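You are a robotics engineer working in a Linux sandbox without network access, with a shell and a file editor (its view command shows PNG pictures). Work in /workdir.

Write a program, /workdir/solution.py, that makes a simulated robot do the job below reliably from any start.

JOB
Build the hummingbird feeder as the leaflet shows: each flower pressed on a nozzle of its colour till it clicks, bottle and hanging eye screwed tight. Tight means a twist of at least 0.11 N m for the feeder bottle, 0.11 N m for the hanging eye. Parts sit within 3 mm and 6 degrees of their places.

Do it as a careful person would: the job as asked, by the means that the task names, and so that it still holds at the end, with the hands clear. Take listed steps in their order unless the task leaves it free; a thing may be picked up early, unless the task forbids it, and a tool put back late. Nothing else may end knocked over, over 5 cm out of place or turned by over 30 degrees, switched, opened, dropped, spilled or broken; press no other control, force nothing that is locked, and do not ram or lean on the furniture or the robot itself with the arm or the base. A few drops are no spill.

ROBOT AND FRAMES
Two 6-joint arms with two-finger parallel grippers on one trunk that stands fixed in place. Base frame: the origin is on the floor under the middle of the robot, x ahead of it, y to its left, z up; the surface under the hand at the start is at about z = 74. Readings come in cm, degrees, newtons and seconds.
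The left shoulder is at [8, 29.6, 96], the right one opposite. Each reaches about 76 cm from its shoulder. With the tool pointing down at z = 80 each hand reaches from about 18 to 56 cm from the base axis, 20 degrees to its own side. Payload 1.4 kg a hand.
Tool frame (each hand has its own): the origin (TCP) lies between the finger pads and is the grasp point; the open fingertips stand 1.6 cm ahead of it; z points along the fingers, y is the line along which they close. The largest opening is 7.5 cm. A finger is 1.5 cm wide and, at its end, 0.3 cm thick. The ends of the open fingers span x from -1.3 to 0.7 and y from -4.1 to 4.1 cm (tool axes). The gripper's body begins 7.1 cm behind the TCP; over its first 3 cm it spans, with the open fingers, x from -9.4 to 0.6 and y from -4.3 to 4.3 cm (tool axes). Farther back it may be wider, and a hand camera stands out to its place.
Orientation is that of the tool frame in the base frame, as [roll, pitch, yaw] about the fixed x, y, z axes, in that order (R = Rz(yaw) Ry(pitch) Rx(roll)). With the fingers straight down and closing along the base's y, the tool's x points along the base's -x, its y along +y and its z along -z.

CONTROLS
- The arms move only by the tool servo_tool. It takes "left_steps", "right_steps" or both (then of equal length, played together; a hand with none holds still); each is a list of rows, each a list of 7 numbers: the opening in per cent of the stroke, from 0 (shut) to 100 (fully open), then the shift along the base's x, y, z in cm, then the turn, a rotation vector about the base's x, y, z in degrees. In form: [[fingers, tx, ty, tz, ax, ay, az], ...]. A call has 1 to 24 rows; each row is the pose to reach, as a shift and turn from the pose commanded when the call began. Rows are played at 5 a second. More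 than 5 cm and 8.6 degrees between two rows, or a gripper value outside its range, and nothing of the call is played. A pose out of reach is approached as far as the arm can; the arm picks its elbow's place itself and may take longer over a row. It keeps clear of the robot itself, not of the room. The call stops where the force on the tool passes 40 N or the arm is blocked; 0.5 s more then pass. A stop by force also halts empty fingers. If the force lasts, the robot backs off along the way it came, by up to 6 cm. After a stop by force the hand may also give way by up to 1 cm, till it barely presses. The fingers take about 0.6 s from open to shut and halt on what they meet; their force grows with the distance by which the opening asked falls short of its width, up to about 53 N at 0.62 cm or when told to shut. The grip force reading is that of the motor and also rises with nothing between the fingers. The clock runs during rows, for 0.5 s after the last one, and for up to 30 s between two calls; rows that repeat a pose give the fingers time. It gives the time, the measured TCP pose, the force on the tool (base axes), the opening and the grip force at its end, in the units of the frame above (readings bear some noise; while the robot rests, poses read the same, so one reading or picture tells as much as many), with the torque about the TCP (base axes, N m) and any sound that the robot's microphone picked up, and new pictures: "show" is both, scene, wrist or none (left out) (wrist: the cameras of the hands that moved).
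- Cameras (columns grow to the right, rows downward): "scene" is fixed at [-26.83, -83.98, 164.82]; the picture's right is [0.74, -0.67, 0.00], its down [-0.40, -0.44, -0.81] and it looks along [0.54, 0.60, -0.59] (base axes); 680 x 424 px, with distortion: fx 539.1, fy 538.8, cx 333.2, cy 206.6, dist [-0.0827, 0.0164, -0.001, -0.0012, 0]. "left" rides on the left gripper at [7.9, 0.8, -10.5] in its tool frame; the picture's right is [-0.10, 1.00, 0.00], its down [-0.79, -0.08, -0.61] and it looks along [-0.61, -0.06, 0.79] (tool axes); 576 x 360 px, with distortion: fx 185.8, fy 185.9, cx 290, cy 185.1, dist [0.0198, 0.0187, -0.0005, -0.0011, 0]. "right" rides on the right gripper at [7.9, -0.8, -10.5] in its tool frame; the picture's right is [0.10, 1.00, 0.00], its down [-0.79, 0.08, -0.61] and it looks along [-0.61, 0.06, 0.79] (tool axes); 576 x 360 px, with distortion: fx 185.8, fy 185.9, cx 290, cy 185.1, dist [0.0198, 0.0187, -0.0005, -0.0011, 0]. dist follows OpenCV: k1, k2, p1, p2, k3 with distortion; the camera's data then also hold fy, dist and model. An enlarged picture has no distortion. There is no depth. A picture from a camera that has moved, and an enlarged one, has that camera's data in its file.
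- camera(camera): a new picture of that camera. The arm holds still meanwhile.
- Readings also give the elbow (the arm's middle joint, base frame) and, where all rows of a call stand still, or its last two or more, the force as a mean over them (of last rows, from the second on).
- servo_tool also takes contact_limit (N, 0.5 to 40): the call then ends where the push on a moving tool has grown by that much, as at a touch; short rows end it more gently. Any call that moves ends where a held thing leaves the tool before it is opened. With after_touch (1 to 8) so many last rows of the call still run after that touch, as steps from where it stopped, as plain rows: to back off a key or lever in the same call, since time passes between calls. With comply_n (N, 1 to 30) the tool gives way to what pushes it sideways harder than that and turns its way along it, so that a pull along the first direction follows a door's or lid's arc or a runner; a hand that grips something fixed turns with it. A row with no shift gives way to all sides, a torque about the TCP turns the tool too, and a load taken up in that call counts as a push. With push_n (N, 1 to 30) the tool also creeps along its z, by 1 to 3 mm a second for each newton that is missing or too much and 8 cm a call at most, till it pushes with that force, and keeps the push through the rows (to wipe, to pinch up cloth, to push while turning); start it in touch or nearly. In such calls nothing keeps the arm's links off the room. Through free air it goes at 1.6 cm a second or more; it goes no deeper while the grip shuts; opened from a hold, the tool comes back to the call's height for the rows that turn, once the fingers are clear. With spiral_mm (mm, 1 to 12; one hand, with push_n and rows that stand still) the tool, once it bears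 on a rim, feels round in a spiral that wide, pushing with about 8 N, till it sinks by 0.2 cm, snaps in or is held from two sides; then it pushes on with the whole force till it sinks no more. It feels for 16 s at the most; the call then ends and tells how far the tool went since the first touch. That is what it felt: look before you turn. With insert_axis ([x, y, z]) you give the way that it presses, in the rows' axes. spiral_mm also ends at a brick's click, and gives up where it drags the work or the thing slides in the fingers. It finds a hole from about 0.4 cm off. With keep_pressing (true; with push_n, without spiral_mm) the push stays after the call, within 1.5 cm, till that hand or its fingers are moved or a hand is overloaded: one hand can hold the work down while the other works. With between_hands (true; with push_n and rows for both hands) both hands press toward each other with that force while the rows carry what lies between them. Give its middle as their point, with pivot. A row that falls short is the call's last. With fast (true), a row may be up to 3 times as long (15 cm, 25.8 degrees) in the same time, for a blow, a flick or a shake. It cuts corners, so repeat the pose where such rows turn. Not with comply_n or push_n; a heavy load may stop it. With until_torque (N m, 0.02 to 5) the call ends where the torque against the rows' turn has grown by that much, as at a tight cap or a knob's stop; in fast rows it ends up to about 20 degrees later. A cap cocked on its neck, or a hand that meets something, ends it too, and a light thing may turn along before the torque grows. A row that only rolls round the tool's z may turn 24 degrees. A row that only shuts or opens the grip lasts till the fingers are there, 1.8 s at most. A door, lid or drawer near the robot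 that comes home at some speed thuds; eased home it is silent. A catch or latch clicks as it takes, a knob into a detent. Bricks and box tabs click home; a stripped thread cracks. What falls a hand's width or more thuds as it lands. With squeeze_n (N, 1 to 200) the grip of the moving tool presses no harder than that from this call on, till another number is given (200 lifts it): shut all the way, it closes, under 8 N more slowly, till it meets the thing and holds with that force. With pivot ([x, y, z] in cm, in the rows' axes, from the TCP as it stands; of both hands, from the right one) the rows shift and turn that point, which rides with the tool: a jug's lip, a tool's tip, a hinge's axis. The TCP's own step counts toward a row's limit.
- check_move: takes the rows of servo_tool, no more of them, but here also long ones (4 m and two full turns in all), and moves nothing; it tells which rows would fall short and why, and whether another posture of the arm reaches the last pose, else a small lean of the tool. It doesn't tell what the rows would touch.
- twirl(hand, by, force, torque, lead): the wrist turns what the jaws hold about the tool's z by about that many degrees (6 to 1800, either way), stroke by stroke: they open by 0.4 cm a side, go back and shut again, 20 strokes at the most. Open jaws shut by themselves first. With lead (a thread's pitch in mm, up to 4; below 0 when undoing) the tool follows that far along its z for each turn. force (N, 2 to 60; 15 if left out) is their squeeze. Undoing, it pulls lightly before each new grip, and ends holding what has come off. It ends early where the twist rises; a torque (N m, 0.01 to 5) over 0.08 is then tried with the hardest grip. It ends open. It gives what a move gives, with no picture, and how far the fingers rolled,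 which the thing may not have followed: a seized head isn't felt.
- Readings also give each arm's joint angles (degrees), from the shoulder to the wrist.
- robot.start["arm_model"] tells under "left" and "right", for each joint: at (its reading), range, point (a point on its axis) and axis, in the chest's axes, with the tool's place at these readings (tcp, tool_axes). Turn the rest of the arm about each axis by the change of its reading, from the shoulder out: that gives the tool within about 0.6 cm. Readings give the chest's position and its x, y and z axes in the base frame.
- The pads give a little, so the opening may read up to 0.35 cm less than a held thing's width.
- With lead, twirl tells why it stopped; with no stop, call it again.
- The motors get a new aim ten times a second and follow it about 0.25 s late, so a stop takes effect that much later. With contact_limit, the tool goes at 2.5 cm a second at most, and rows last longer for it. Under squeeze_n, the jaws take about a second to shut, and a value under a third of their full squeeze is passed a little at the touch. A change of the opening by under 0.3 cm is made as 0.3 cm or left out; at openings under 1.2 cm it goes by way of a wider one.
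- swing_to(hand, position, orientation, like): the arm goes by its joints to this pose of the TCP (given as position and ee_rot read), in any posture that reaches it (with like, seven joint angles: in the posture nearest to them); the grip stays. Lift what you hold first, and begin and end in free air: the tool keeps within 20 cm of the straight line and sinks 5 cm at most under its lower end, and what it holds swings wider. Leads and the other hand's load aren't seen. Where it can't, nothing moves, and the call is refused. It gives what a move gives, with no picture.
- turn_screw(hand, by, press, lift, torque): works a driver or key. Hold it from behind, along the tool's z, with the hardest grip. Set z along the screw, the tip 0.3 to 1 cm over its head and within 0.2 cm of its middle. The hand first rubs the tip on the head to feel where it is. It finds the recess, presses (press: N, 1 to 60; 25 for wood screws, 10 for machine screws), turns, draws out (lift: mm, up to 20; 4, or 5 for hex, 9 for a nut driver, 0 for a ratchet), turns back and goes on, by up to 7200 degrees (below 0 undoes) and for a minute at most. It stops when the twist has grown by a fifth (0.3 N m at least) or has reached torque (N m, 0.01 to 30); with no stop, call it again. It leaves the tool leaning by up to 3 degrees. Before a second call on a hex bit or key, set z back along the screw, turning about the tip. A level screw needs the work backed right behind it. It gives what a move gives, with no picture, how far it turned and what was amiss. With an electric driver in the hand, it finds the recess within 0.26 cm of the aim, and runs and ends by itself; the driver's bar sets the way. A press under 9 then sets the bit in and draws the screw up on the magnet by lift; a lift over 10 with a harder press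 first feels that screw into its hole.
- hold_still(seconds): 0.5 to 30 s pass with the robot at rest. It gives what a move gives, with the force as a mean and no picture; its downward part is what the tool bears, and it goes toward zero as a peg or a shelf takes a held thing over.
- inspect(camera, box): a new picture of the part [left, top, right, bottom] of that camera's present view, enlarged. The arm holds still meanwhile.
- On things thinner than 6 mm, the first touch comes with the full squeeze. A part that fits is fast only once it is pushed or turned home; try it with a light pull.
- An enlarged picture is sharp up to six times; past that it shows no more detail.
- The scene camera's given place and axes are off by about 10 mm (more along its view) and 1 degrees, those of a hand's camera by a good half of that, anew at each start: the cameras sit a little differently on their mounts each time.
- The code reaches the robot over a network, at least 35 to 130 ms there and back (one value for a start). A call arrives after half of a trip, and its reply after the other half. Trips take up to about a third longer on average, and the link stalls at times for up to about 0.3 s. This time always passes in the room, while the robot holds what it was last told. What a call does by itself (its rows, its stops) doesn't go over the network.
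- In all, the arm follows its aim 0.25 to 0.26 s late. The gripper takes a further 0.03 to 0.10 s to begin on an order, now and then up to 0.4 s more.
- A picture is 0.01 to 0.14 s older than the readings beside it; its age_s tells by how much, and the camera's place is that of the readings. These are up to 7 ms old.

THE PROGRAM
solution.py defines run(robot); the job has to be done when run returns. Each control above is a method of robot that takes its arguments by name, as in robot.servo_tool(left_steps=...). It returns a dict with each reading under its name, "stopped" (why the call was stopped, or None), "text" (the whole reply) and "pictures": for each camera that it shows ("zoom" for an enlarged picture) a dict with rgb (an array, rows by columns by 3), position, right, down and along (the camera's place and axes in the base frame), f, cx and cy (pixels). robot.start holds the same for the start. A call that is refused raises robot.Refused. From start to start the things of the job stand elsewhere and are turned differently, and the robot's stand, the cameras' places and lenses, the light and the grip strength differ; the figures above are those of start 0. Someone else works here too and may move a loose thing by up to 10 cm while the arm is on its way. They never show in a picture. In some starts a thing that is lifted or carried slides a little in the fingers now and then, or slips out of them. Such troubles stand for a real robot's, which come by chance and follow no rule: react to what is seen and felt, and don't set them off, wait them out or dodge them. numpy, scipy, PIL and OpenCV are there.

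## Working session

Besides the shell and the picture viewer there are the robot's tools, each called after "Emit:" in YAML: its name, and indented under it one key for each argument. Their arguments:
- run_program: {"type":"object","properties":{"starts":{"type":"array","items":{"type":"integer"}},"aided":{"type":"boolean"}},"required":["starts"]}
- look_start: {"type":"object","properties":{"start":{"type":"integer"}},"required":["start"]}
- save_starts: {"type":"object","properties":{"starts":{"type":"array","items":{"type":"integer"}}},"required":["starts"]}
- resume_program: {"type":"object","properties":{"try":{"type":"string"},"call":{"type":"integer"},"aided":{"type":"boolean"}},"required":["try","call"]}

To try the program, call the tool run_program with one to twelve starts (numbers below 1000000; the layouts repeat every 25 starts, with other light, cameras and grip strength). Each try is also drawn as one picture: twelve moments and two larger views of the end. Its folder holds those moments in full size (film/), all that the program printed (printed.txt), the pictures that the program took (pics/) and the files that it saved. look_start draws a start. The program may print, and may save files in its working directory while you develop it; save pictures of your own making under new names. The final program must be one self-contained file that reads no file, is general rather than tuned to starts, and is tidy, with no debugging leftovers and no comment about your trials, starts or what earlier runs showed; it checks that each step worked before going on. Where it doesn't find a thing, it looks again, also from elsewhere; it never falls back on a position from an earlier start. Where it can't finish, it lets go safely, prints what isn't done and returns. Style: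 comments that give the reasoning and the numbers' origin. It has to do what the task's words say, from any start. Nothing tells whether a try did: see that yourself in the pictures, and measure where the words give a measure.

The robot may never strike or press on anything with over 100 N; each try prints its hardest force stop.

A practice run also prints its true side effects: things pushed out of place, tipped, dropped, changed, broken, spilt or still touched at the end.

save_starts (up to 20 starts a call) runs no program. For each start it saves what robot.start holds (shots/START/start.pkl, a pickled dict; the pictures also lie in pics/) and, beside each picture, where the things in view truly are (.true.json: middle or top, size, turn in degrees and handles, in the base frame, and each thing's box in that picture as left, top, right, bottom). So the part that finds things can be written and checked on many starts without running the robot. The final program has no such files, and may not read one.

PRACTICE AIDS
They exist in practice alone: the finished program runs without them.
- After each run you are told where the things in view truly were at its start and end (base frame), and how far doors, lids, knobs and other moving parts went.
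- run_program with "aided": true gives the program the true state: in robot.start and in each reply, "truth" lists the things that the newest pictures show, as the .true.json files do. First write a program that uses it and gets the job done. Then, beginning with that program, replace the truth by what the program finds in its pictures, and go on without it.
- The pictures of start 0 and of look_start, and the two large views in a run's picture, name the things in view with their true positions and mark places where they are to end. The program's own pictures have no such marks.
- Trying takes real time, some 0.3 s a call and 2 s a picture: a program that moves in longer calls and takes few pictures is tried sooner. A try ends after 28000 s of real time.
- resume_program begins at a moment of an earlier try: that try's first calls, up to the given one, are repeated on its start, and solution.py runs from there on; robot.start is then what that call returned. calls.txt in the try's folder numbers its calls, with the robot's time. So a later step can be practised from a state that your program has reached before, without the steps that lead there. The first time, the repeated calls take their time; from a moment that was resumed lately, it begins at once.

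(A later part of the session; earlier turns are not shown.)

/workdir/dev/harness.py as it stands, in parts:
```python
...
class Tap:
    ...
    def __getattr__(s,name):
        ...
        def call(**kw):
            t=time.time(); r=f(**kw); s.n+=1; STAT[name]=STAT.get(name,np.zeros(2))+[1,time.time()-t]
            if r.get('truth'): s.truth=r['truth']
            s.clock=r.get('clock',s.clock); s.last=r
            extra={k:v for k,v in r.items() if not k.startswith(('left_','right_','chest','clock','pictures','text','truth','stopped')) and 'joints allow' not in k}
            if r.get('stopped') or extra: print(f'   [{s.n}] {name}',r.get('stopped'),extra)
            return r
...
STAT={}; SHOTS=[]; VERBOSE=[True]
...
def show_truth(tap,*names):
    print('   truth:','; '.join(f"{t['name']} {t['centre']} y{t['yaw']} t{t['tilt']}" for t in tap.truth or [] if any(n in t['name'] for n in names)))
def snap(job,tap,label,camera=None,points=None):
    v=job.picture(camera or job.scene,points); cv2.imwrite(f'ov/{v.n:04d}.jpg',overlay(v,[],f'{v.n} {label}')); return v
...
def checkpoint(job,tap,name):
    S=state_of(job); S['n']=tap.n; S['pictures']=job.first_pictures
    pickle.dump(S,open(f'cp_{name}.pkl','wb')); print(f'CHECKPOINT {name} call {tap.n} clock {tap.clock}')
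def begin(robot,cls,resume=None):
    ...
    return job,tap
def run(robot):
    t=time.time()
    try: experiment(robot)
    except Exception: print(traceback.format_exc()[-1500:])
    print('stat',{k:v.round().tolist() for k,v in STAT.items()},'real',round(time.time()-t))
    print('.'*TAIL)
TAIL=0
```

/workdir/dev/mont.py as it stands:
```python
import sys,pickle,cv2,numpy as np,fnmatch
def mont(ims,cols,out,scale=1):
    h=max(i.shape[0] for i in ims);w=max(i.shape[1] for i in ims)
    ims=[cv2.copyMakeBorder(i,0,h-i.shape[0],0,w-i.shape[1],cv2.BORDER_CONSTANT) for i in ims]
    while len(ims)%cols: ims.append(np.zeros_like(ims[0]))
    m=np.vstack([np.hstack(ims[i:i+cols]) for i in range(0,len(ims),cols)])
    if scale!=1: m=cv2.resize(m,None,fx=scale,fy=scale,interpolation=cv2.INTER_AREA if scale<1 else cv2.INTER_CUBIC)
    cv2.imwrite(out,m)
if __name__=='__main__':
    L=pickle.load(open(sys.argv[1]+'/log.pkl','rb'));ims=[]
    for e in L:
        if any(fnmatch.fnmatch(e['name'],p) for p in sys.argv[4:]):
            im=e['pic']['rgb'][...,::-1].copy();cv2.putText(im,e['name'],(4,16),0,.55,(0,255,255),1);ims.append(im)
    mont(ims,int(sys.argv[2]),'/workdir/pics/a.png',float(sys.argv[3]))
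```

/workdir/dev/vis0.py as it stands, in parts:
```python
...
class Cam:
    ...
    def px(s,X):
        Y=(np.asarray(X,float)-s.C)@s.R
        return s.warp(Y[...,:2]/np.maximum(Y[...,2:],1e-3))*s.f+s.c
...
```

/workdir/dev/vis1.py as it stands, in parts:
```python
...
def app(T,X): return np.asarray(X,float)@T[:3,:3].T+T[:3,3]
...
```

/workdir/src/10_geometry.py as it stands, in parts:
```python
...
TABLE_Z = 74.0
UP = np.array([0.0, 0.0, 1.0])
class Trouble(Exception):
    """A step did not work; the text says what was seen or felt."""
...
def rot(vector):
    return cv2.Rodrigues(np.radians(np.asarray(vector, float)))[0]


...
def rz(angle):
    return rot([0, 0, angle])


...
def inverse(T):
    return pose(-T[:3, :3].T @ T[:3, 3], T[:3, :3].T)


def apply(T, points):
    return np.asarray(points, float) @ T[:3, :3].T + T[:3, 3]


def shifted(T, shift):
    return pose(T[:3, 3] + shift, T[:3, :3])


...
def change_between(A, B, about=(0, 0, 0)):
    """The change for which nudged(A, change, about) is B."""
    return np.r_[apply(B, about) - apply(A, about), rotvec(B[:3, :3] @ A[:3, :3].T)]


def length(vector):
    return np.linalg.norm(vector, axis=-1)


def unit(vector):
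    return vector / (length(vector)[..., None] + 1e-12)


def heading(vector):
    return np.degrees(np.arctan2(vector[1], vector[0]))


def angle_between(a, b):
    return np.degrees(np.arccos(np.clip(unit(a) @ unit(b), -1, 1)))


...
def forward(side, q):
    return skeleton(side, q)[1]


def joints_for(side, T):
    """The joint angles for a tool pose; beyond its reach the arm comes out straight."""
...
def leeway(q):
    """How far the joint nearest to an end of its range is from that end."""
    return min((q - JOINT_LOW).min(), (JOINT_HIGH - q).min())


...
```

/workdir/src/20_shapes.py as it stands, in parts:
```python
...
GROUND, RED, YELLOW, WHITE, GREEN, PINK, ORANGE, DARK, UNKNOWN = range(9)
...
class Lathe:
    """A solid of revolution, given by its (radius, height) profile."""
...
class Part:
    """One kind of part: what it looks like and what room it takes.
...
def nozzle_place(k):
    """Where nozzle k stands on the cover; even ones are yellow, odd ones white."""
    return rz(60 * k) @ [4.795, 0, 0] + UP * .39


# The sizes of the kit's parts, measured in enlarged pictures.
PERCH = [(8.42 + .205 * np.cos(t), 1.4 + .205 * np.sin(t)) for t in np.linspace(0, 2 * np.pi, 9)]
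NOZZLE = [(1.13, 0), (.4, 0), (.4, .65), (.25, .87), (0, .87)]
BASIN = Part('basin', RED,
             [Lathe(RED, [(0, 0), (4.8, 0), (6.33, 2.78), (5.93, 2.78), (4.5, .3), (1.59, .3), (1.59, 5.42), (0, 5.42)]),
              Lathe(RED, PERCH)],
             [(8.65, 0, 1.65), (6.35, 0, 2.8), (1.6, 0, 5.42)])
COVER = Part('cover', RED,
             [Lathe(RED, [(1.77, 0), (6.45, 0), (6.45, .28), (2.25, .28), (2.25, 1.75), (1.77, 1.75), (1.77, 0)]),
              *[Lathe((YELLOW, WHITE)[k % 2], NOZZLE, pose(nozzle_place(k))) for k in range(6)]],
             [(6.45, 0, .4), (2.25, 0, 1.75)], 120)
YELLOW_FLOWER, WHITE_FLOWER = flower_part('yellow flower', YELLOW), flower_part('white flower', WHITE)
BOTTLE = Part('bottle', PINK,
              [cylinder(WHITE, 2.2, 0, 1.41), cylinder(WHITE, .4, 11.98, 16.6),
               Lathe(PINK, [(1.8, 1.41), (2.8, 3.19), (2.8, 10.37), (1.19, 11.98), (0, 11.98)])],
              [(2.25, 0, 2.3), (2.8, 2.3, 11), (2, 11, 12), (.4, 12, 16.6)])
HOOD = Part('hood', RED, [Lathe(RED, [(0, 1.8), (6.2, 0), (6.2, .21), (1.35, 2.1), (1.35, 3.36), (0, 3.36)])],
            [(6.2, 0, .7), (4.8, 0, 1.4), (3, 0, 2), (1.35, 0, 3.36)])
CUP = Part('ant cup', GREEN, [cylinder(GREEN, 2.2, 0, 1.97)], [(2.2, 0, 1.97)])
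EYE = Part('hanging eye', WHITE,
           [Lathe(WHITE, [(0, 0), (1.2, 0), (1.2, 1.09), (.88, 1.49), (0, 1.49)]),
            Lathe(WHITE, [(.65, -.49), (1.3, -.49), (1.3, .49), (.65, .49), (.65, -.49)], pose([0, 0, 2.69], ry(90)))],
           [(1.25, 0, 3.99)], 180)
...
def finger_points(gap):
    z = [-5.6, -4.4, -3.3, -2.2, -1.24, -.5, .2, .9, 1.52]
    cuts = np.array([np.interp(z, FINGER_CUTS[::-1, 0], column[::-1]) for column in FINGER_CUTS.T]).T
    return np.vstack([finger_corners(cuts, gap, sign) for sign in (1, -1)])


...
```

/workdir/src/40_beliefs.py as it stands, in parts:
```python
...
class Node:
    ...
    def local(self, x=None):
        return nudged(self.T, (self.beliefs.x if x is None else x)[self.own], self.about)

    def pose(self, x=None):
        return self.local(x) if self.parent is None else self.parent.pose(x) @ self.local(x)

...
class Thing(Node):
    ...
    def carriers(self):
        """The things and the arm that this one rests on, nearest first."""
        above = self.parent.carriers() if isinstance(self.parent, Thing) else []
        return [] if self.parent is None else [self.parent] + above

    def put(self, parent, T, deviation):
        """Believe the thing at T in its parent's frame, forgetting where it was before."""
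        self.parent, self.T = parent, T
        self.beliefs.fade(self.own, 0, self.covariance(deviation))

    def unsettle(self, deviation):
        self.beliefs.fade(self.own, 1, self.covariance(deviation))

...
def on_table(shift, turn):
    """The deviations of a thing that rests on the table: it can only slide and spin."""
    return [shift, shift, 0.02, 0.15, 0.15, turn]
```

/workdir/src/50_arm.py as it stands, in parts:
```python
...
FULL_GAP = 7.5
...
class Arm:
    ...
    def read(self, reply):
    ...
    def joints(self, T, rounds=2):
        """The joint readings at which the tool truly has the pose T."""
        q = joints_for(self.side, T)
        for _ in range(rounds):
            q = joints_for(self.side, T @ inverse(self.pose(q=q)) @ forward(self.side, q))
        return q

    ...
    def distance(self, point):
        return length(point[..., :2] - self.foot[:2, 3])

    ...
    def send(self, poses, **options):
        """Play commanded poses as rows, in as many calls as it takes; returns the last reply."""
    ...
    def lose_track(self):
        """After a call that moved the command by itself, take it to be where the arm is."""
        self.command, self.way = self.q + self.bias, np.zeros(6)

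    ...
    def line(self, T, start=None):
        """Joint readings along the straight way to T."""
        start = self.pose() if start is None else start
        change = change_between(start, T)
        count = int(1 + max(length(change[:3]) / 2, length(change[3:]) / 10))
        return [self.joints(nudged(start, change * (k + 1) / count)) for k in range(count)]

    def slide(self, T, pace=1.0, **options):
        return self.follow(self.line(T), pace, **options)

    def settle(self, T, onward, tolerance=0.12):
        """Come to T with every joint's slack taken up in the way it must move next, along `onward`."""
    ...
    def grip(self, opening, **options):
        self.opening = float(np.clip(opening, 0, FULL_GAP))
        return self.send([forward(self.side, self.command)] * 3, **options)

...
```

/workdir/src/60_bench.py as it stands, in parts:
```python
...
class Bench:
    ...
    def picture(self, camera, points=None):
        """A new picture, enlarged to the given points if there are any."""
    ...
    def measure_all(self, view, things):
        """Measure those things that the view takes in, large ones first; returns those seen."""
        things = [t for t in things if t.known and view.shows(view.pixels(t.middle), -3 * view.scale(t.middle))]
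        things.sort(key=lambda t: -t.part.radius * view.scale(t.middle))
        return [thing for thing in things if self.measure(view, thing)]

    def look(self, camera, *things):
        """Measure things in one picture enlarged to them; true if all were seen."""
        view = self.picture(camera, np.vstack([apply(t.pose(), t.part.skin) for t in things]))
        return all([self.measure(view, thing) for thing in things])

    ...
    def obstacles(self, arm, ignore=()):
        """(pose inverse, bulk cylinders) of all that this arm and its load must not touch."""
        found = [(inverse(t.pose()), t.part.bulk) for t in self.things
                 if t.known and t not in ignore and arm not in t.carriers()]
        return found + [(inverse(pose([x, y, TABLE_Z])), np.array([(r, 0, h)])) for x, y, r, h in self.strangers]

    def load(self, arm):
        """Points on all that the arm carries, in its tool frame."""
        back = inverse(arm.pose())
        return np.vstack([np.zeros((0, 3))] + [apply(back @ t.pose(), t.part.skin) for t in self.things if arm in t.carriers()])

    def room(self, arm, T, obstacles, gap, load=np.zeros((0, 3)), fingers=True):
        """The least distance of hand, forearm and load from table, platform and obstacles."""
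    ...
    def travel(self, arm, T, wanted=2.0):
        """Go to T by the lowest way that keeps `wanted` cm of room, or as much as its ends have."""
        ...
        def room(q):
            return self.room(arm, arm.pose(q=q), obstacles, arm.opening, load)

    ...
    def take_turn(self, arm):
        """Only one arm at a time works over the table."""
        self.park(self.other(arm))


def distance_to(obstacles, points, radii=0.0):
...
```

View /workdir/pics/a.png

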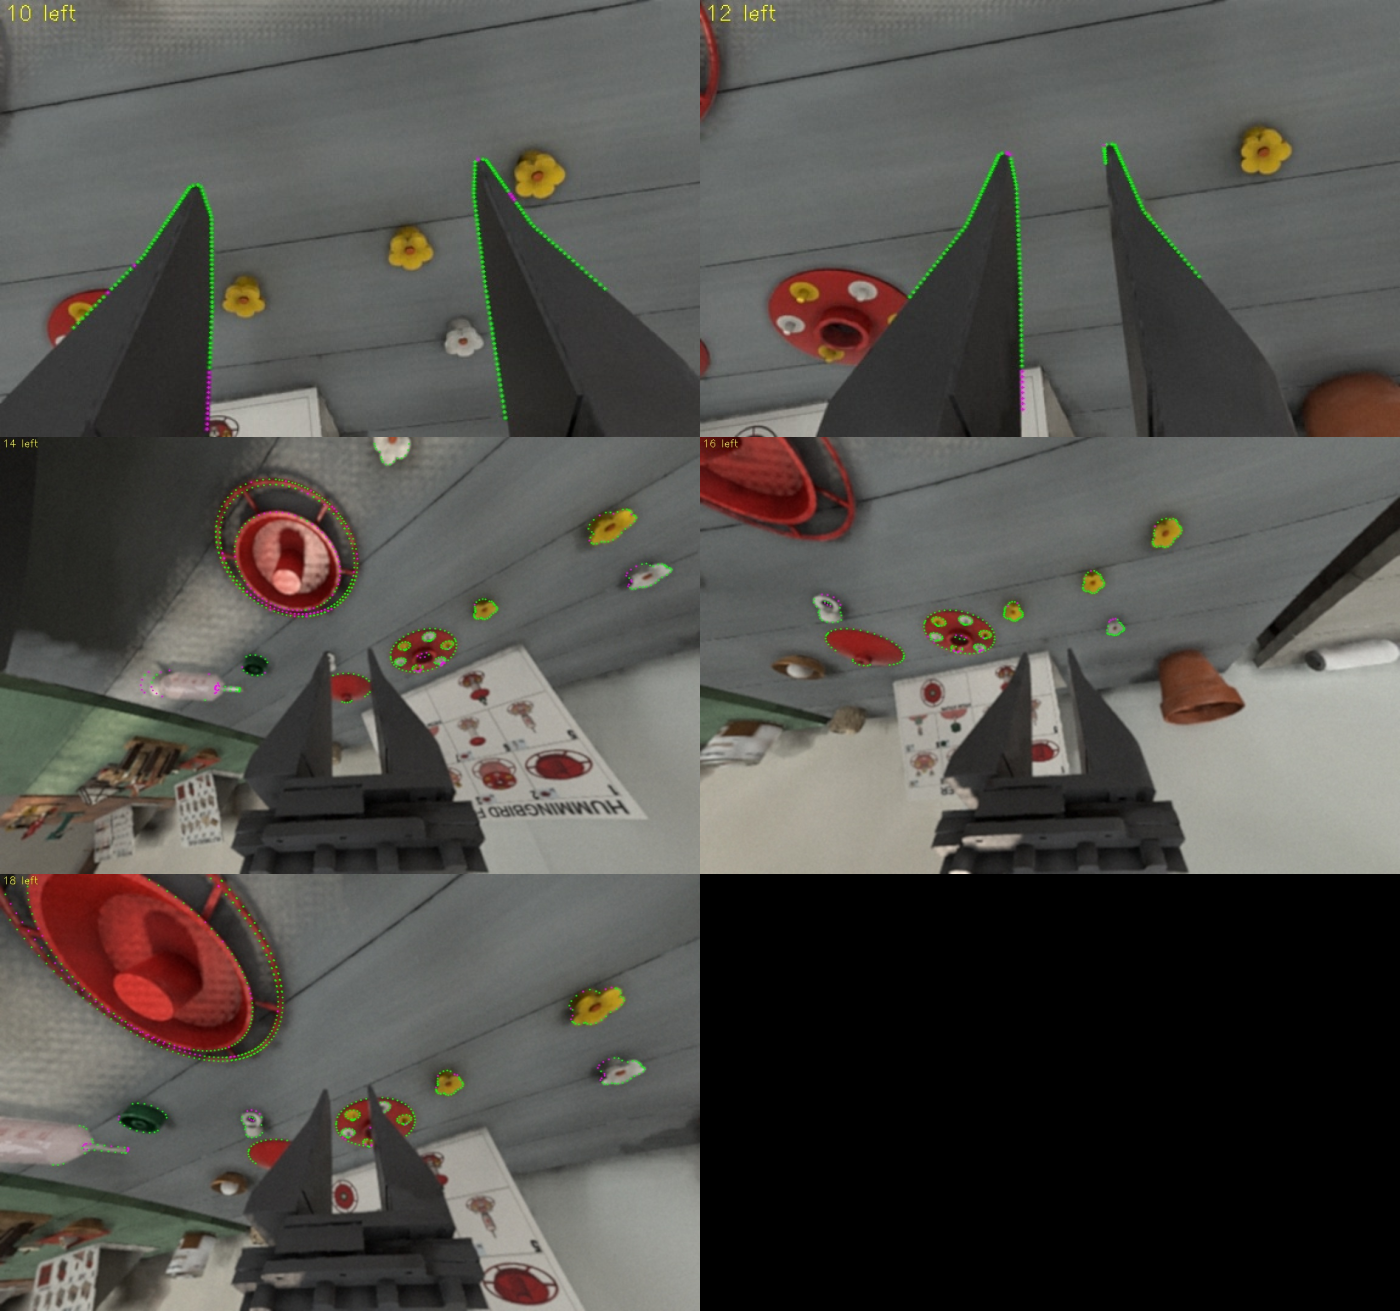

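```bash
cd /workdir/src
python3 - <<'E'
p='/workdir/src/20_shapes.py';s=open(p).read()
old=s[s.index("BASIN = Part("):s.index("COVER = Part(")]
new='''BASIN = Part('basin', RED,
             [Lathe(RED, [(6.33, 2.78), (5.93, 2.78), (4.5, .3), (1.59, .3), (1.59, 5.42), (0, 5.42)]), Lathe(RED, PERCH),
              Lathe(GROUND, [(4.8, 0), (6.32, 2.77)])],  # from outside the bowl looks as grey as the table
             [(8.65, 0, 1.65), (6.35, 0, 2.8), (1.6, 0, 5.42)])
'''
s=s.replace(old,new);open(p,'w').write(s)
p='/workdir/dev/harness.py';s=open(p).read()
s=s.replace("""def run(robot):
    t=time.time()
    try: experiment(robot)
    except Exception: print(traceback.format_exc()[-1500:])
    print('stat',{k:v.round().tolist() for k,v in STAT.items()},'real',round(time.time()-t))
    print('.'*TAIL)
TAIL=0
""","""def run(robot):
    import sys
    t=time.time(); out=sys.stdout; sys.stdout=open('log.txt','w',buffering=1); err=''
    try: experiment(robot)
    except Exception: err=traceback.format_exc()[-900:]; print(err)
    print('stat',{k:v.round().tolist() for k,v in STAT.items()},'real',round(time.time()-t))
    sys.stdout=out; print(err or ''.join(open('log.txt').readlines()[-2:]))
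""")
s=s.replace("'truth','stopped'))","'truth','stopped','taken')) and 'times; it' not in k")
s=s.replace("""if r.get('stopped') or extra: print(""","""if name=='servo_tool' and len(kw)>1 and VERBOSE[0]:
                h='left' if 'left_steps' in kw else 'right'; print(f'   [{s.n}]',{k:v for k,v in kw.items() if 'steps' not in k},'z',r[h+'_position'][2],'F',r[h+'_force'],'T',r[h+'_torque'],'gap',r[h+'_finger_gap'],r[h+'_finger_force'])
            if r.get('stopped') or extra: print(""")
open(p,'w').write(s)
E
cat > 70_handling.py <<'E'


# ------------------------------------------------------ picking and placing

# The middle of the pads' tips in the tool frame.
PAD_TIP = np.array([-0.15, 0, 1.52])
CARRY_FORCE = 20
TILTS = (0, 10, -10, 20, -20, 30, -30, 38, 44, 48, 52)
# Where an upright part is taken: height on its axis, width there, how far the tips go past.
GRIPS = {BASIN: (4.4, 3.18, 1.3), COVER: (1.3, 4.5, .65), HOOD: (2.85, 2.7, .65), CUP: (1.3, 4.4, .8),
         YELLOW_FLOWER: (1.78, 3.11, .8), WHITE_FLOWER: (1.78, 3.11, .8), BOTTLE: (9.7, 5.6, 1.3), EYE: (2.69, 1.0, .9)}


class Grasp:
    """Fingers `width` apart along `across`, their tips `depth` past `point`, tilted about `across`."""

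    def __init__(self, point, across, width, depth, tilt, cost=0.0):
        down = unit(-UP + across * across[2])
        R = rot(-tilt * across) @ np.c_[np.cross(across, down), across, down]
        self.T = pose(point - R @ (PAD_TIP - depth * UP), R)
        self.point, self.width, self.cost = point, width, cost + angle_between(R[:, 2], -UP)
        self.opening = min(FULL_GAP, width + 1.5)


def grasps(thing, tilts=TILTS):
    """The ways to take a thing as it stands or lies."""
    T, part = thing.pose(), thing.part
    axis = T[:3, 2]
    height, width, depth = GRIPS[part]
    if axis[2] > 0.9:
        # A flower sits firmly with one petal on one pad and two on the other; the eye by its flats.
        step = {72: 36, 180: 180}.get(part.period, 15)
        holds = [(apply(T, height * UP), rz(heading(T[:3, 0]) + a)[:, 0], width, depth, 0) for a in range(0, 360, step)]
    else:
        level = unit(np.cross(UP, axis))
        if part is BOTTLE:
            holds = [(apply(T, 8.5 * UP), rot(axis * lean) @ level, 5.6, .9, 0) for lean in range(-30, 31, 10)]
        else:
            holds = [(apply(T, .55 * UP), level, 2.4, .6, 0)]
        holds += [(point, -across, *rest) for point, across, *rest in holds]
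    return [Grasp(point, across, width, depth, tilt, cost) for point, across, width, depth, cost in holds for tilt in tilts]


def backed_off(T, rise):
    """The tool drawn back, half along its fingers and half upwards, until it is `rise` higher."""
    way = UP - T[:3, 2] * (T[2, 2] < -0.5)
    return shifted(T, way * rise / way[2])


class Handling(Bench):

    def rank(self, arm, options, rise, gap, ignore, load=np.zeros((0, 3)), above=backed_off):
        """The best of (cost, tool pose, anything) options that the arm reaches with room to spare,
        there and `rise` above; as (cost, tool pose, anything), or None."""
        reachable = []
        for cost, T, extra in options:
            if leeway(joints_for(arm.side, T)) > -6:
                spare = min(leeway(arm.joints(U, 1)) for U in (T, above(T, rise)))
                if spare > 2:
                    q = arm.joints(T, 1)
                    reachable.append((cost + 0.04 * abs(q[5]) + 0.05 * abs(q[4]) + 1.5 * max(0, 8 - spare), T, extra))
        others, all_of_them = self.obstacles(arm, ignore), self.obstacles(arm)
        best = None
        for cost, T, extra in sorted(reachable, key=lambda option: option[0]):
            if best is not None and cost >= best[0]:
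                break
            # The fingers are meant to come close to the table and to the things in `ignore`.
            body = min(self.room(arm, U, all_of_them, gap, fingers=False) for U in (T, above(T, rise)))
            tips = distance_to(others, apply(T, np.vstack([finger_points(gap), load])))
            cost += 15 * max(0, 1.2 - body) + 15 * max(0, 0.8 - tips)
            if body > 0.35 and tips > 0.15 and (best is None or cost < best[0]):
                best = cost, T, extra
        return best

    def plan_grasp(self, arm, thing, **limits):
        options = [(g.cost, g.T, g) for g in grasps(thing, **limits)]
        return self.rank(arm, options, self.rise(thing), options[0][2].opening, self.family(thing))

    def family(self, thing):
        """A thing with all that it rests on and all that rests on those."""
        root = [t for t in [thing] + thing.carriers() if isinstance(t, Thing)][-1]
        return [t for t in self.things if t is root or t.known and root in t.carriers()]

    @staticmethod
    def rise(thing):
        """How far above its grasp the hand waits and looks: the tips then clear the thing by a cm."""
        return 4.7 if thing.part is BOTTLE and thing.pose()[2, 2] < 0.9 else 3.2

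    def pick(self, arm, thing, force=CARRY_FORCE, **limits):
        self.take_turn(arm)
        rise = self.rise(thing)
        for attempt in range(4):
            plan = self.plan_grasp(arm, thing, **limits)
            if plan is None:
                raise Trouble(f'no grasp for the {thing.name}')
            grasp = plan[2]
            hover = backed_off(grasp.T, rise)
            change = change_between(arm.pose(), hover)
            if attempt and length(change[:3]) < 1 and length(change[3:]) < 8:
                break
            arm.opening = grasp.opening
            self.travel(arm, hover)
            if not self.look(arm.camera, thing):
                raise Trouble(f'the {thing.name} is not where it was')
        arm.settle(hover, grasp.T[:3, 3] - hover[:3, 3])
        arm.slide(grasp.T)
        arm.grip(0, squeeze_n=force)
        if abs(arm.gap - grasp.width + 0.1) > 0.45:
            raise Trouble(f'the fingers closed to {arm.gap} cm on the {thing.name}')
        # Closing centres the thing between the pads; it may have turned a little about their line.
        held = inverse(arm.pose()) @ thing.pose()
        held[1, 3] -= apply(inverse(arm.pose()), grasp.point)[1]
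        thing.put(arm, held, [.15, .08, .15, 1, 2, 3])
        arm.held = thing
        arm.slide(hover, 1.5)
        if not self.look(arm.camera, thing):
            raise Trouble(f'the {thing.name} is not in the hand')

    def holding_pose(self, thing, T):
        """The tool pose that gives the held thing the pose T."""
        return T @ inverse(thing.local())

    def plan_placing(self, arm, seat, rise, ignore=(), spins=range(0, 360, 10)):
        thing = arm.held
        options = [(0, self.holding_pose(thing, seat @ pose(R=rz(spin))), spin) for spin in spins]
        plan = self.rank(arm, options, rise, arm.gap + 1.2, ignore, self.load(arm), lambda T, rise: shifted(T, rise * UP))
        if plan is None:
            raise Trouble(f'the {thing.name} cannot be brought to its place')
        return plan[2]

    def let_go(self, arm, parent, deviation):
        thing, arm.held = arm.held, None
        thing.put(parent, thing.pose() if parent is None else inverse(parent.pose()) @ thing.pose(), deviation)
        arm.grip(arm.gap + 1.2)
        return thing

    def set_down(self, arm, spot):
        """Stand the held thing upright on the table."""
        thing = arm.held
        seat = pose([*spot, TABLE_Z])
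        seat = seat @ pose(R=rz(self.plan_placing(arm, seat, 2)))
        self.travel(arm, self.holding_pose(thing, shifted(seat, 2 * UP)))
        self.look(arm.camera, thing)
        arm.settle(self.holding_pose(thing, shifted(seat, 1.2 * UP)), -UP, 0.3)
        arm.slide(self.holding_pose(thing, shifted(seat, -0.15 * UP)), 0.5)
        place = thing.place
        self.let_go(arm, None, np.zeros(6))
        thing.put(None, pose([*place[:2], TABLE_Z], seat[:3, :3]), on_table(0.3, 5))
        arm.slide(backed_off(arm.pose(), self.rise(thing)), 1.5)
        return self.look(arm.camera, thing)
E
cat > /workdir/dev/x2.py <<'E'
def align(job,arm,host,seat,entry,ignore):
    thing=arm.held
    spin=job.plan_placing(arm,host.pose()@seat,entry+.8,ignore)
    at=lambda h: job.holding_pose(thing,host.pose()@shifted(seat,h*UP)@pose(R=rz(spin)))
    job.travel(arm,at(entry+1.5))
    job.measure_all(job.picture(arm.camera),job.family(host)+[thing])
    arm.settle(at(entry+.6),-UP)
    job.measure_all(job.picture(arm.camera),job.family(host)+[thing])
    rel=lambda: apply(inverse(host.pose()@seat),thing.place)
    print('rel',rel(),'tilt',angle_between(thing.pose()[:3,2],UP))
    if length(rel()[:2])>.1: arm.settle(at(entry+.6),-UP,.08); print('rel',rel())
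    return at,rel
def experiment(robot):
    job,tap=begin(robot,Handling,'/workdir/runs/009_start10/cp_cal.pkl')
    job.pick(job.right,job.basin); print('down',job.set_down(job.right,[30,-4])); show_truth(tap,'basin')
    arm=job.left
    job.pick(arm,job.cover); show_truth(tap,'cover')
    at,rel=align(job,arm,job.basin,pose(2.6*UP),2.85,[job.basin]); show_truth(tap,'cover','basin')
    arm.slide(at(-.6),.25,contact_limit=6); print('rel',rel())
    snap(job,tap,'on',arm.camera); show_truth(tap,'cover','basin')
    job.let_go(arm,job.basin,[.2,.2,.2,1,1,3]); arm.slide(backed_off(arm.pose(),4))
    job.measure_all(job.picture(arm.camera),[job.basin,job.cover]); show_truth(tap,'cover','basin'); print(job.cover.local())
    checkpoint(job,tap,'cover')
E
cd /workdir/dev; ./mk x2.py
```

```text
(no output)
```

Emit:
resume_program:
  try: "009_start10"
  call: 36
  aided: true

```text
start 10: the program ran to its end; ended at 134 s after 41 calls; force stops 0; side effects: none; picture: runs/010_start10/film.png
truly, at the start (base frame, cm): feeder basin middle [34.2, 1.1, 76.7], turned -49.0 degrees; feeder cover middle [63.6, 5.3, 74.9], turned 80.0 degrees; rain hood middle [63.2, -15.2, 75.7], turned -91.0 degrees; ant cup middle [42.8, -22.2, 75.0], turned -12.0 degrees; yellow feeder flower middle [58.8, 18.0, 75.0], turned -136.0 degrees; white feeder flower middle [32.9, 17.4, 75.0], turned -37.0 degrees; yellow feeder flower middle [56.0, 31.7, 75.0], turned 20.0 degrees; white feeder flower middle [28.5, 37.0, 75.0], turned 98.0 degrees; yellow feeder flower middle [50.8, 41.0, 75.0], turned -179.0 degrees; white feeder flower middle [67.6, 35.3, 75.0], turned 25.0 degrees; feeder bottle middle [38.5, -34.3, 76.8], turned 39.0 degrees; hanging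 eye middle [51.7, -10.0, 74.9], turned -126.0 degrees
truly, at the end (base frame, cm): feeder basin middle [30.5, -4.4, 76.7], turned -60.0 degrees; feeder cover middle [30.6, -4.4, 77.5], turned 50.0 degrees; rain hood middle [63.2, -15.2, 75.7], turned -91.0 degrees; ant cup middle [42.8, -22.2, 75.0], turned -12.0 degrees; yellow feeder flower middle [58.8, 18.0, 75.0], turned -136.0 degrees; white feeder flower middle [32.9, 17.4, 75.0], turned -37.0 degrees; yellow feeder flower middle [56.0, 31.7, 75.0], turned 20.0 degrees; yellow feeder flower middle [50.8, 41.0, 75.0], turned -179.0 degrees; white feeder flower middle [67.6, 35.3, 75.0], turned 25.0 degrees; feeder bottle middle [38.5, -34.3, 76.8], turned 39.0 degrees; hanging eye middle [51.7, -10.0, 74.9], turned -126.0 degrees; table football ball middle [63.6, -29.8, 76.3], turned 59.0 degrees; small wooden dish middle [63.8, -30.2, 75.4], turned -109.0 degrees
CHECKPOINT cover call 77 clock 134.1
stat {'servo_tool': [31.0, 79.0], 'inspect': [6.0, 5.0], 'fit': [12.0, 1.0], 'camera': [4.0, 3.0]} real 90
```

```bash
cd /workdir; cut -c1-190 runs/010_start10/log.txt; dev/ov 010 3 480 0-99
```

```text
      fit[39] right basin n342 q0.84 s1.3 d[ 0.16 -0.08 -0.11 -0.35  0.17 -0.03] sd[0.2  0.19 0.19] -> [0.01 0.01 0.01]
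   [45] {'squeeze_n': 20} z 78.62 F [-0.5, 0.6, 2.5] T [-0.05, -0.04, 0.0] gap 3.31 16.2
      fit[47] right basin n337 q0.75 s0.3 d[-0.   -0.02 -0.02 -0.38  0.16  0.  ] sd[0.11 0.14 0.16] -> [0.01 0.01 0.01]
      fit[49] right basin n337 q0.79 s0.4 d[-0.    0.    0.01 -0.06 -0.1  -0.  ] sd[0.04 0.05 0.06] -> [0.01 0.01 0.01]
      fit[54] right basin n340 q0.88 s0.8 d[ 0.02 -0.05  0.03 -0.26  0.18  0.  ] sd[0.42 0.43 0.14] -> [0.01 0.01 0.01]
down True
   truth: feeder basin [30.3, -3.8, 76.7] y-60.0 t0
      fit[59] left cover n514 q0.87 s1.1 d[ 0.05  0.13  0.08 -0.01  0.32  0.07] sd[0.25 0.27 0.32] -> [0.01 0.   0.01]
   [64] {'squeeze_n': 20} z 77.23 F [-7.4, 3.4, 1.2] T [-0.01, -0.06, 0.03] gap 4.5 16.4
      fit[66] left cover n479 q0.76 s1.0 d[-0.1   0.07 -0.08 -0.42 -0.56 -0.03] sd[0.15 0.1  0.15] -> [0.01 0.   0.  ]
   truth: feeder cover [61.9, 5.9, 76.9] y80.0 t1
      fit[68] left basin n220 q0.86 s2.6 d[-0.29  0.64 -0.18 -0.13 -0.07 -0.08] sd[0.25 0.31 0.21] -> [0.01 0.01 0.02]
      fit[68] left cover n257 q0.75 s0.8 d[-0.02 -0.01 -0.02  0.08 -0.03 -0.02] sd[0.05 0.06 0.04] -> [0.01 0.02 0.01]
      fit[72] left basin n213 q0.83 s0.7 d[-0.    0.03 -0.03 -0.06 -0.06  0.  ] sd[0.08 0.09 0.08] -> [0.01 0.01 0.02]
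      fit[72] left cover n254 q0.76 s0.5 d[-0.01 -0.01 -0.01 -0.01 -0.05  0.01] sd[0.04 0.06 0.04] -> [0.01 0.02 0.01]
rel [-0.01 -0.07  3.38] tilt 0.011272556987771572
   truth: feeder basin [30.3, -3.8, 76.7] y-60.0 t0; feeder cover [30.3, -3.9, 80.7] y49.0 t0
   [73] {'contact_limit': 6} z 80.02 F [-0.1, 0.3, 0.6] T [0.02, -0.04, 0.0] gap 4.5 16.8
   [73] servo_tool stopped in row 19 (left hand): the force on the tool changed by as much as was asked; the commanded pose now lies on the row's line, as far along as the tool got {}
rel [0.59 0.04 0.21]
   truth: feeder basin [30.5, -4.4, 76.7] y-60.0 t0; feeder cover [30.6, -4.4, 77.5] y50.0 t0
      fit[77] left basin n164 q0.64 s4.4 d[ 0.24 -0.48  0.    0.   -0.05 -0.01] sd[0.12 0.12 0.11] -> [0.01 0.01 0.02]
      fit[77] left cover n218 q0.85 s2.7 d[-0.26  0.41  0.03  1.2   0.95  0.15] sd[0.21 0.21 0.21] -> [0.02 0.03 0.02]
   truth: feeder basin [30.5, -4.4, 76.7] y-60.0 t0; feeder cover [30.6, -4.4, 77.5] y50.0 t0
[[-0.35 -0.94 -0.    0.15]
 [ 0.94 -0.35  0.    0.02]
 [-0.    0.    1.    2.82]
 [ 0.    0.    0.    1.  ]]
CHECKPOINT cover call 77 clock 134.1
stat {'servo_tool': [31.0, 79.0], 'inspect': [6.0, 5.0], 'fit': [12.0, 1.0], 'camera': [4.0, 3.0]} real 90
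10 
```

View /workdir/pics/a.png

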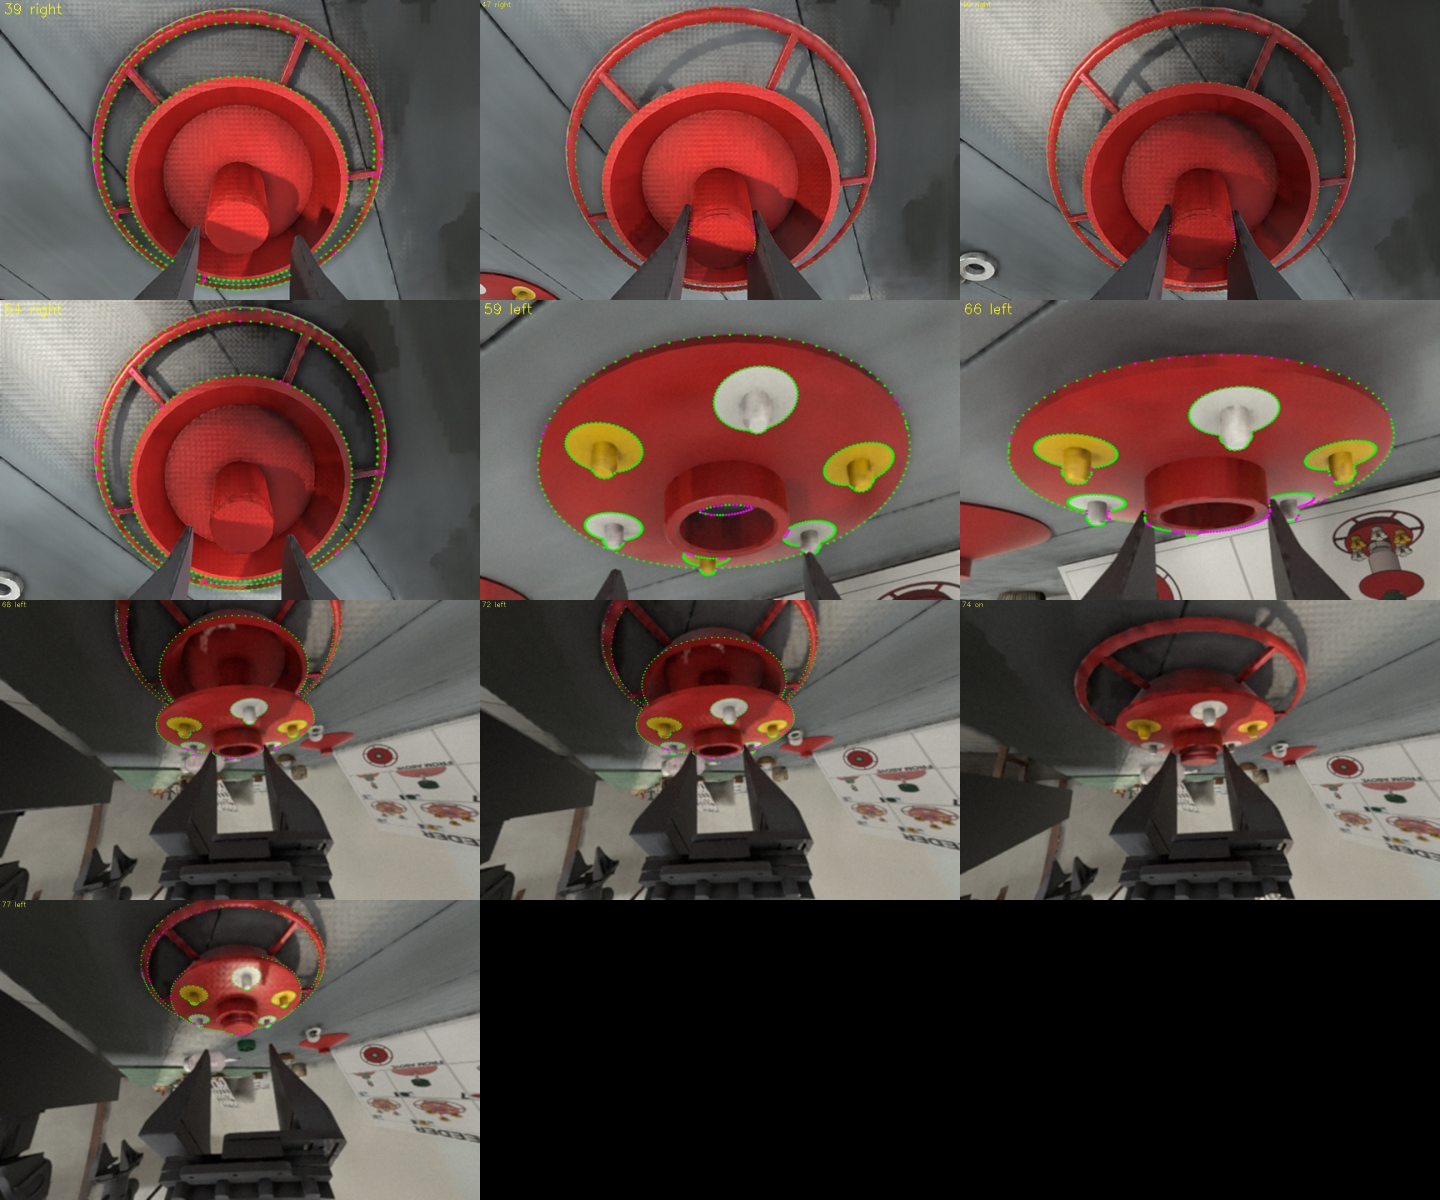

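```bash
cd /workdir/src; sed -i 's/(6.33, 2.78), (5.93, 2.78)/(6.33, 2.6), (5.93, 2.6)/; s/(6.32, 2.77)/(6.32, 2.59)/; s/1.4 + .205 \* np.sin/1.22 + .205 * np.sin/; s/\[(8.65, 0, 1.65), (6.35, 0, 2.8)/[(8.65, 0, 1.45), (6.35, 0, 2.6)/' 20_shapes.py
cd ../dev; sed '/^def experiment/,$d' x2.py > xl.py; cat >> xl.py <<'E'
def push(arm,n,rows=4,**kw):
    r=arm.send([forward(arm.side,arm.command)]*rows,push_n=n,**kw); arm.lose_track(); return r
E
sed -i 's#dev/harness.py dev/\$1#dev/harness.py dev/xl.py dev/$1#' mk
cat > x3.py <<'E'
def experiment(robot):
    job,tap=begin(robot,Handling,'/workdir/runs/010_start10/cp_cover.pkl')
    arm=job.left; job.cover.put(job.basin,pose([0,0,2.6],job.cover.local()[:3,:3]),[.15,.15,.05,.3,.3,2]); job.basin.unsettle(on_table(.3,0))
    fl=sorted([f for f in job.flowers if f.part is WHITE_FLOWER],key=lambda f:arm.distance(f.place))
    ks=sorted((1,3,5),key=lambda k:arm.distance(apply(job.cover.pose(),nozzle_place(k))))
    for i,(f,k) in enumerate(zip(fl[:2],ks)):
        job.pick(arm,f); show_truth(tap,'white')
        at,rel=align(job,arm,job.cover,pose(nozzle_place(k)),.9,[job.cover,job.basin])
        job.look(arm.camera,f); print('rel',rel()); show_truth(tap,'cover','white')
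        arm.slide(at(-.3),.15,contact_limit=4); print('rel',rel())
        snap(job,tap,'on',arm.camera,apply(f.pose(),f.part.skin*1.6)); show_truth(tap,'cover','white')
        if i==0:
            for n in (8,15,22,30):
                r=push(arm,n); print('rel',rel()); snap(job,tap,f'push{n}',arm.camera,apply(f.pose(),f.part.skin*1.6)); show_truth(tap,'cover','white')
                if 'click' in r['text']: print(r['text']); break
            job.let_go(arm,job.cover,[.2,.2,.2,1,1,3]); arm.slide(backed_off(arm.pose(),3))
        else:
            job.let_go(arm,job.cover,[.2,.2,.2,1,1,3]); arm.slide(backed_off(arm.pose(),2))
            job.basin.unsettle(on_table(.3,0)); job.measure_all(job.picture(arm.camera),job.family(f)); show_truth(tap,'cover','white')
            arm.grip(0); R=arm.pose()[:3,:3]; top=lambda h: pose(apply(f.pose(),(2+h)*UP)-R@PAD_TIP,R)
            arm.settle(top(.6),-UP); arm.slide(top(-2.5),.15); print(arm.reply['text'],apply(inverse(f.pose()),apply(arm.pose(),PAD_TIP)))
            snap(job,tap,'pressed',arm.camera); show_truth(tap,'cover','white')
            arm.slide(top(3))
        job.basin.unsettle(on_table(.3,0)); job.measure_all(job.picture(arm.camera),job.family(f)); show_truth(tap,'cover','white','basin'); print(f.local()[:3,3]-nozzle_place(k))
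    checkpoint(job,tap,'flower')
E
./mk x3.py
```

```text
(no output)
```

Emit:
resume_program:
  try: "010_start10"
  call: 77
  aided: true

```text
start 10: the program ran to its end; ended at 149 s after 9 calls; force stops 0; side effects: feeder flower is still touched; picture: runs/011_start10/film.png
truly, at the start (base frame, cm): feeder basin middle [34.2, 1.1, 76.7], turned -49.0 degrees; feeder cover middle [63.6, 5.3, 74.9], turned 80.0 degrees; rain hood middle [63.2, -15.2, 75.7], turned -91.0 degrees; ant cup middle [42.8, -22.2, 75.0], turned -12.0 degrees; yellow feeder flower middle [58.8, 18.0, 75.0], turned -136.0 degrees; white feeder flower middle [32.9, 17.4, 75.0], turned -37.0 degrees; yellow feeder flower middle [56.0, 31.7, 75.0], turned 20.0 degrees; white feeder flower middle [28.5, 37.0, 75.0], turned 98.0 degrees; yellow feeder flower middle [50.8, 41.0, 75.0], turned -179.0 degrees; white feeder flower middle [67.6, 35.3, 75.0], turned 25.0 degrees; feeder bottle middle [38.5, -34.3, 76.8], turned 39.0 degrees; hanging eye middle [51.7, -10.0, 74.9], turned -126.0 degrees
truly, at the end (base frame, cm): feeder basin middle [30.5, -4.4, 76.7], turned -60.0 degrees; feeder cover middle [30.6, -4.4, 77.5], turned 50.0 degrees; rain hood middle [63.2, -15.2, 75.7], turned -91.0 degrees; ant cup middle [42.8, -22.2, 75.0], turned -12.0 degrees; yellow feeder flower middle [58.8, 18.0, 75.0], turned -136.0 degrees; white feeder flower middle [32.9, 17.4, 75.0], turned -37.0 degrees; yellow feeder flower middle [56.0, 31.7, 75.0], turned 20.0 degrees; white feeder flower middle [29.0, 37.3, 78.6], turned 98.0 degrees; yellow feeder flower middle [50.8, 41.0, 75.0], turned -179.0 degrees; white feeder flower middle [67.6, 35.3, 75.0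], turned 25.0 degrees; feeder bottle middle [38.5, -34.3, 76.8], turned 39.0 degrees; hanging eye middle [51.7, -10.0, 74.9], turned -126.0 degrees
Traceback (most recent call last):
  File "solution.py", line 1235, in run
    try: experiment(robot)
         ~~~~~~~~~~^^^^^^^
  File "solution.py", line 1259, in experiment
    job.pick(arm,f); show_truth(tap,'white')
    ~~~~~~~~^^^^^^^
  File "solution.py", line 1101, in pick
    raise Trouble(f'the {thing.name} is not in the hand')
<run_path>.Trouble: the white flower is not in the hand
```

```bash
cd /workdir; head -12 runs/011_start10/log.txt| cut -c1-190 ; dev/ov 011 2 600 0-999; wc -l src/*
```

```text
      fit[79] left white flower n98 q0.77 s2.5 d[-0.4  -0.5   0.41  0.01  0.17  0.01] sd[0.34 0.36 0.2 ] -> [0.03 0.04 0.08]
      fit[81] left white flower n99 q0.80 s2.0 d[-0.03 -0.15  0.1  -0.08  0.02 -0.12] sd[0.07 0.08 0.11] -> [0.03 0.04 0.07]
   [84] {'squeeze_n': 20} z 76.62 F [-3.4, -2.3, 2.4] T [0.07, -0.05, 0.02] gap 2.99 16.5
      fit[86] left white flower n86 q0.21 s1.1 d[ 0.04  0.14  0.07  0.07  0.04 -0.29] sd[0.1  0.14 0.16] -> [0.04 0.06 0.09]
Traceback (most recent call last):
  File "solution.py", line 1235, in run
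    try: experiment(robot)
         ~~~~~~~~~~^^^^^^^
  File "solution.py", line 1259, in experiment
    job.pick(arm,f); show_truth(tap,'white')
    ~~~~~~~~^^^^^^^
  File "solution.py", line 1101, in pick
3 
  168 src/10_geometry.py
  189 src/20_shapes.py
  190 src/30_vision.py
  115 src/40_beliefs.py
  153 src/50_arm.py
  169 src/60_bench.py
  150 src/70_handling.py
 1134 total
```

View /workdir/pics/a.png

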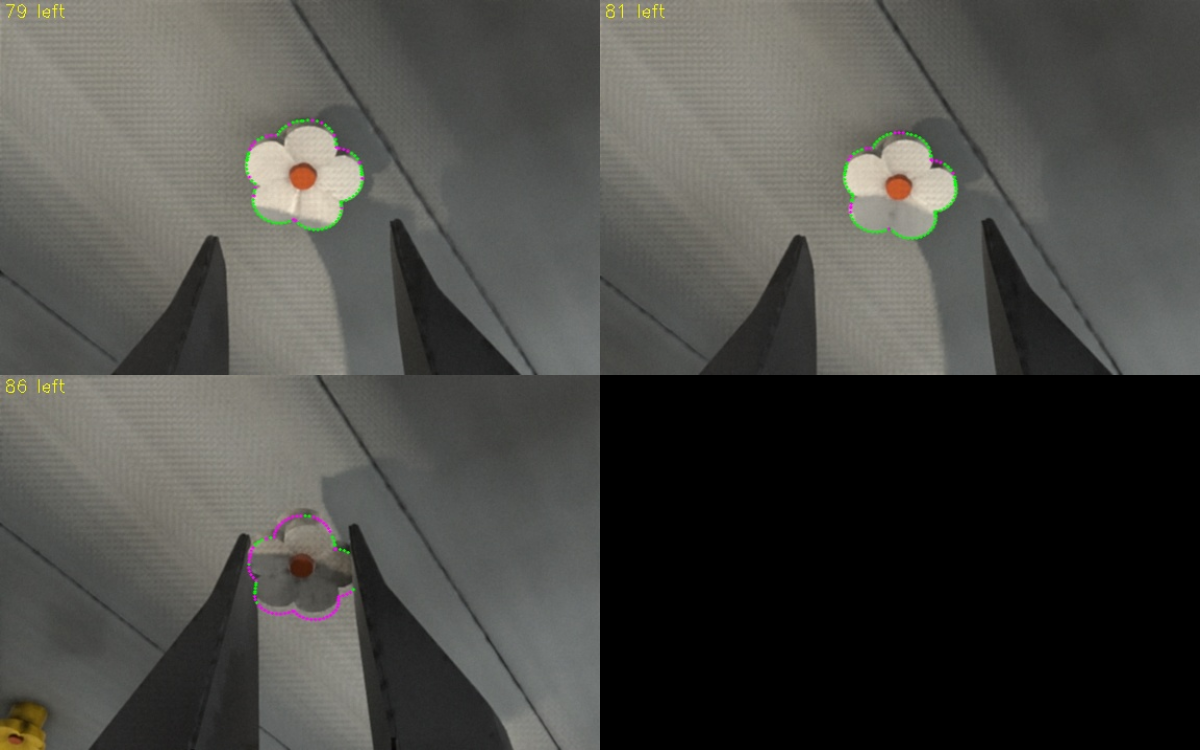

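```bash
cd /workdir/dev; python3 - <<'E'
import pickle,cv2
from mont import mont
V=pickle.load(open('views.pkl','rb'))
from vis1 import *
ims=[]
for n,c,pic,T in V:
    if n in('flower',):
        cam=Cam(pic);u=cam.px(app(T,[0,0,1.2]));s=cam.f[0]/np.linalg.norm(T[:3,3]-cam.C);print(n,round(s),round(np.degrees(np.arccos(((cam.C-T[:3,3])/np.linalg.norm(cam.C-T[:3,3]))[2]))))
        im=cv2.getRectSubPix(pic['rgb'],(int(4.4*s),int(4.4*s)),tuple(map(float,u)));ims.append(cv2.resize(im[...,::-1],(350,350),interpolation=cv2.INTER_CUBIC))
mont(ims[:8],4,'../pics/a.png')
E
```

```text
flower 24 53
flower 24 53
flower 23 55
flower 22 56
flower 23 55
flower 21 57
flower 58 51
```

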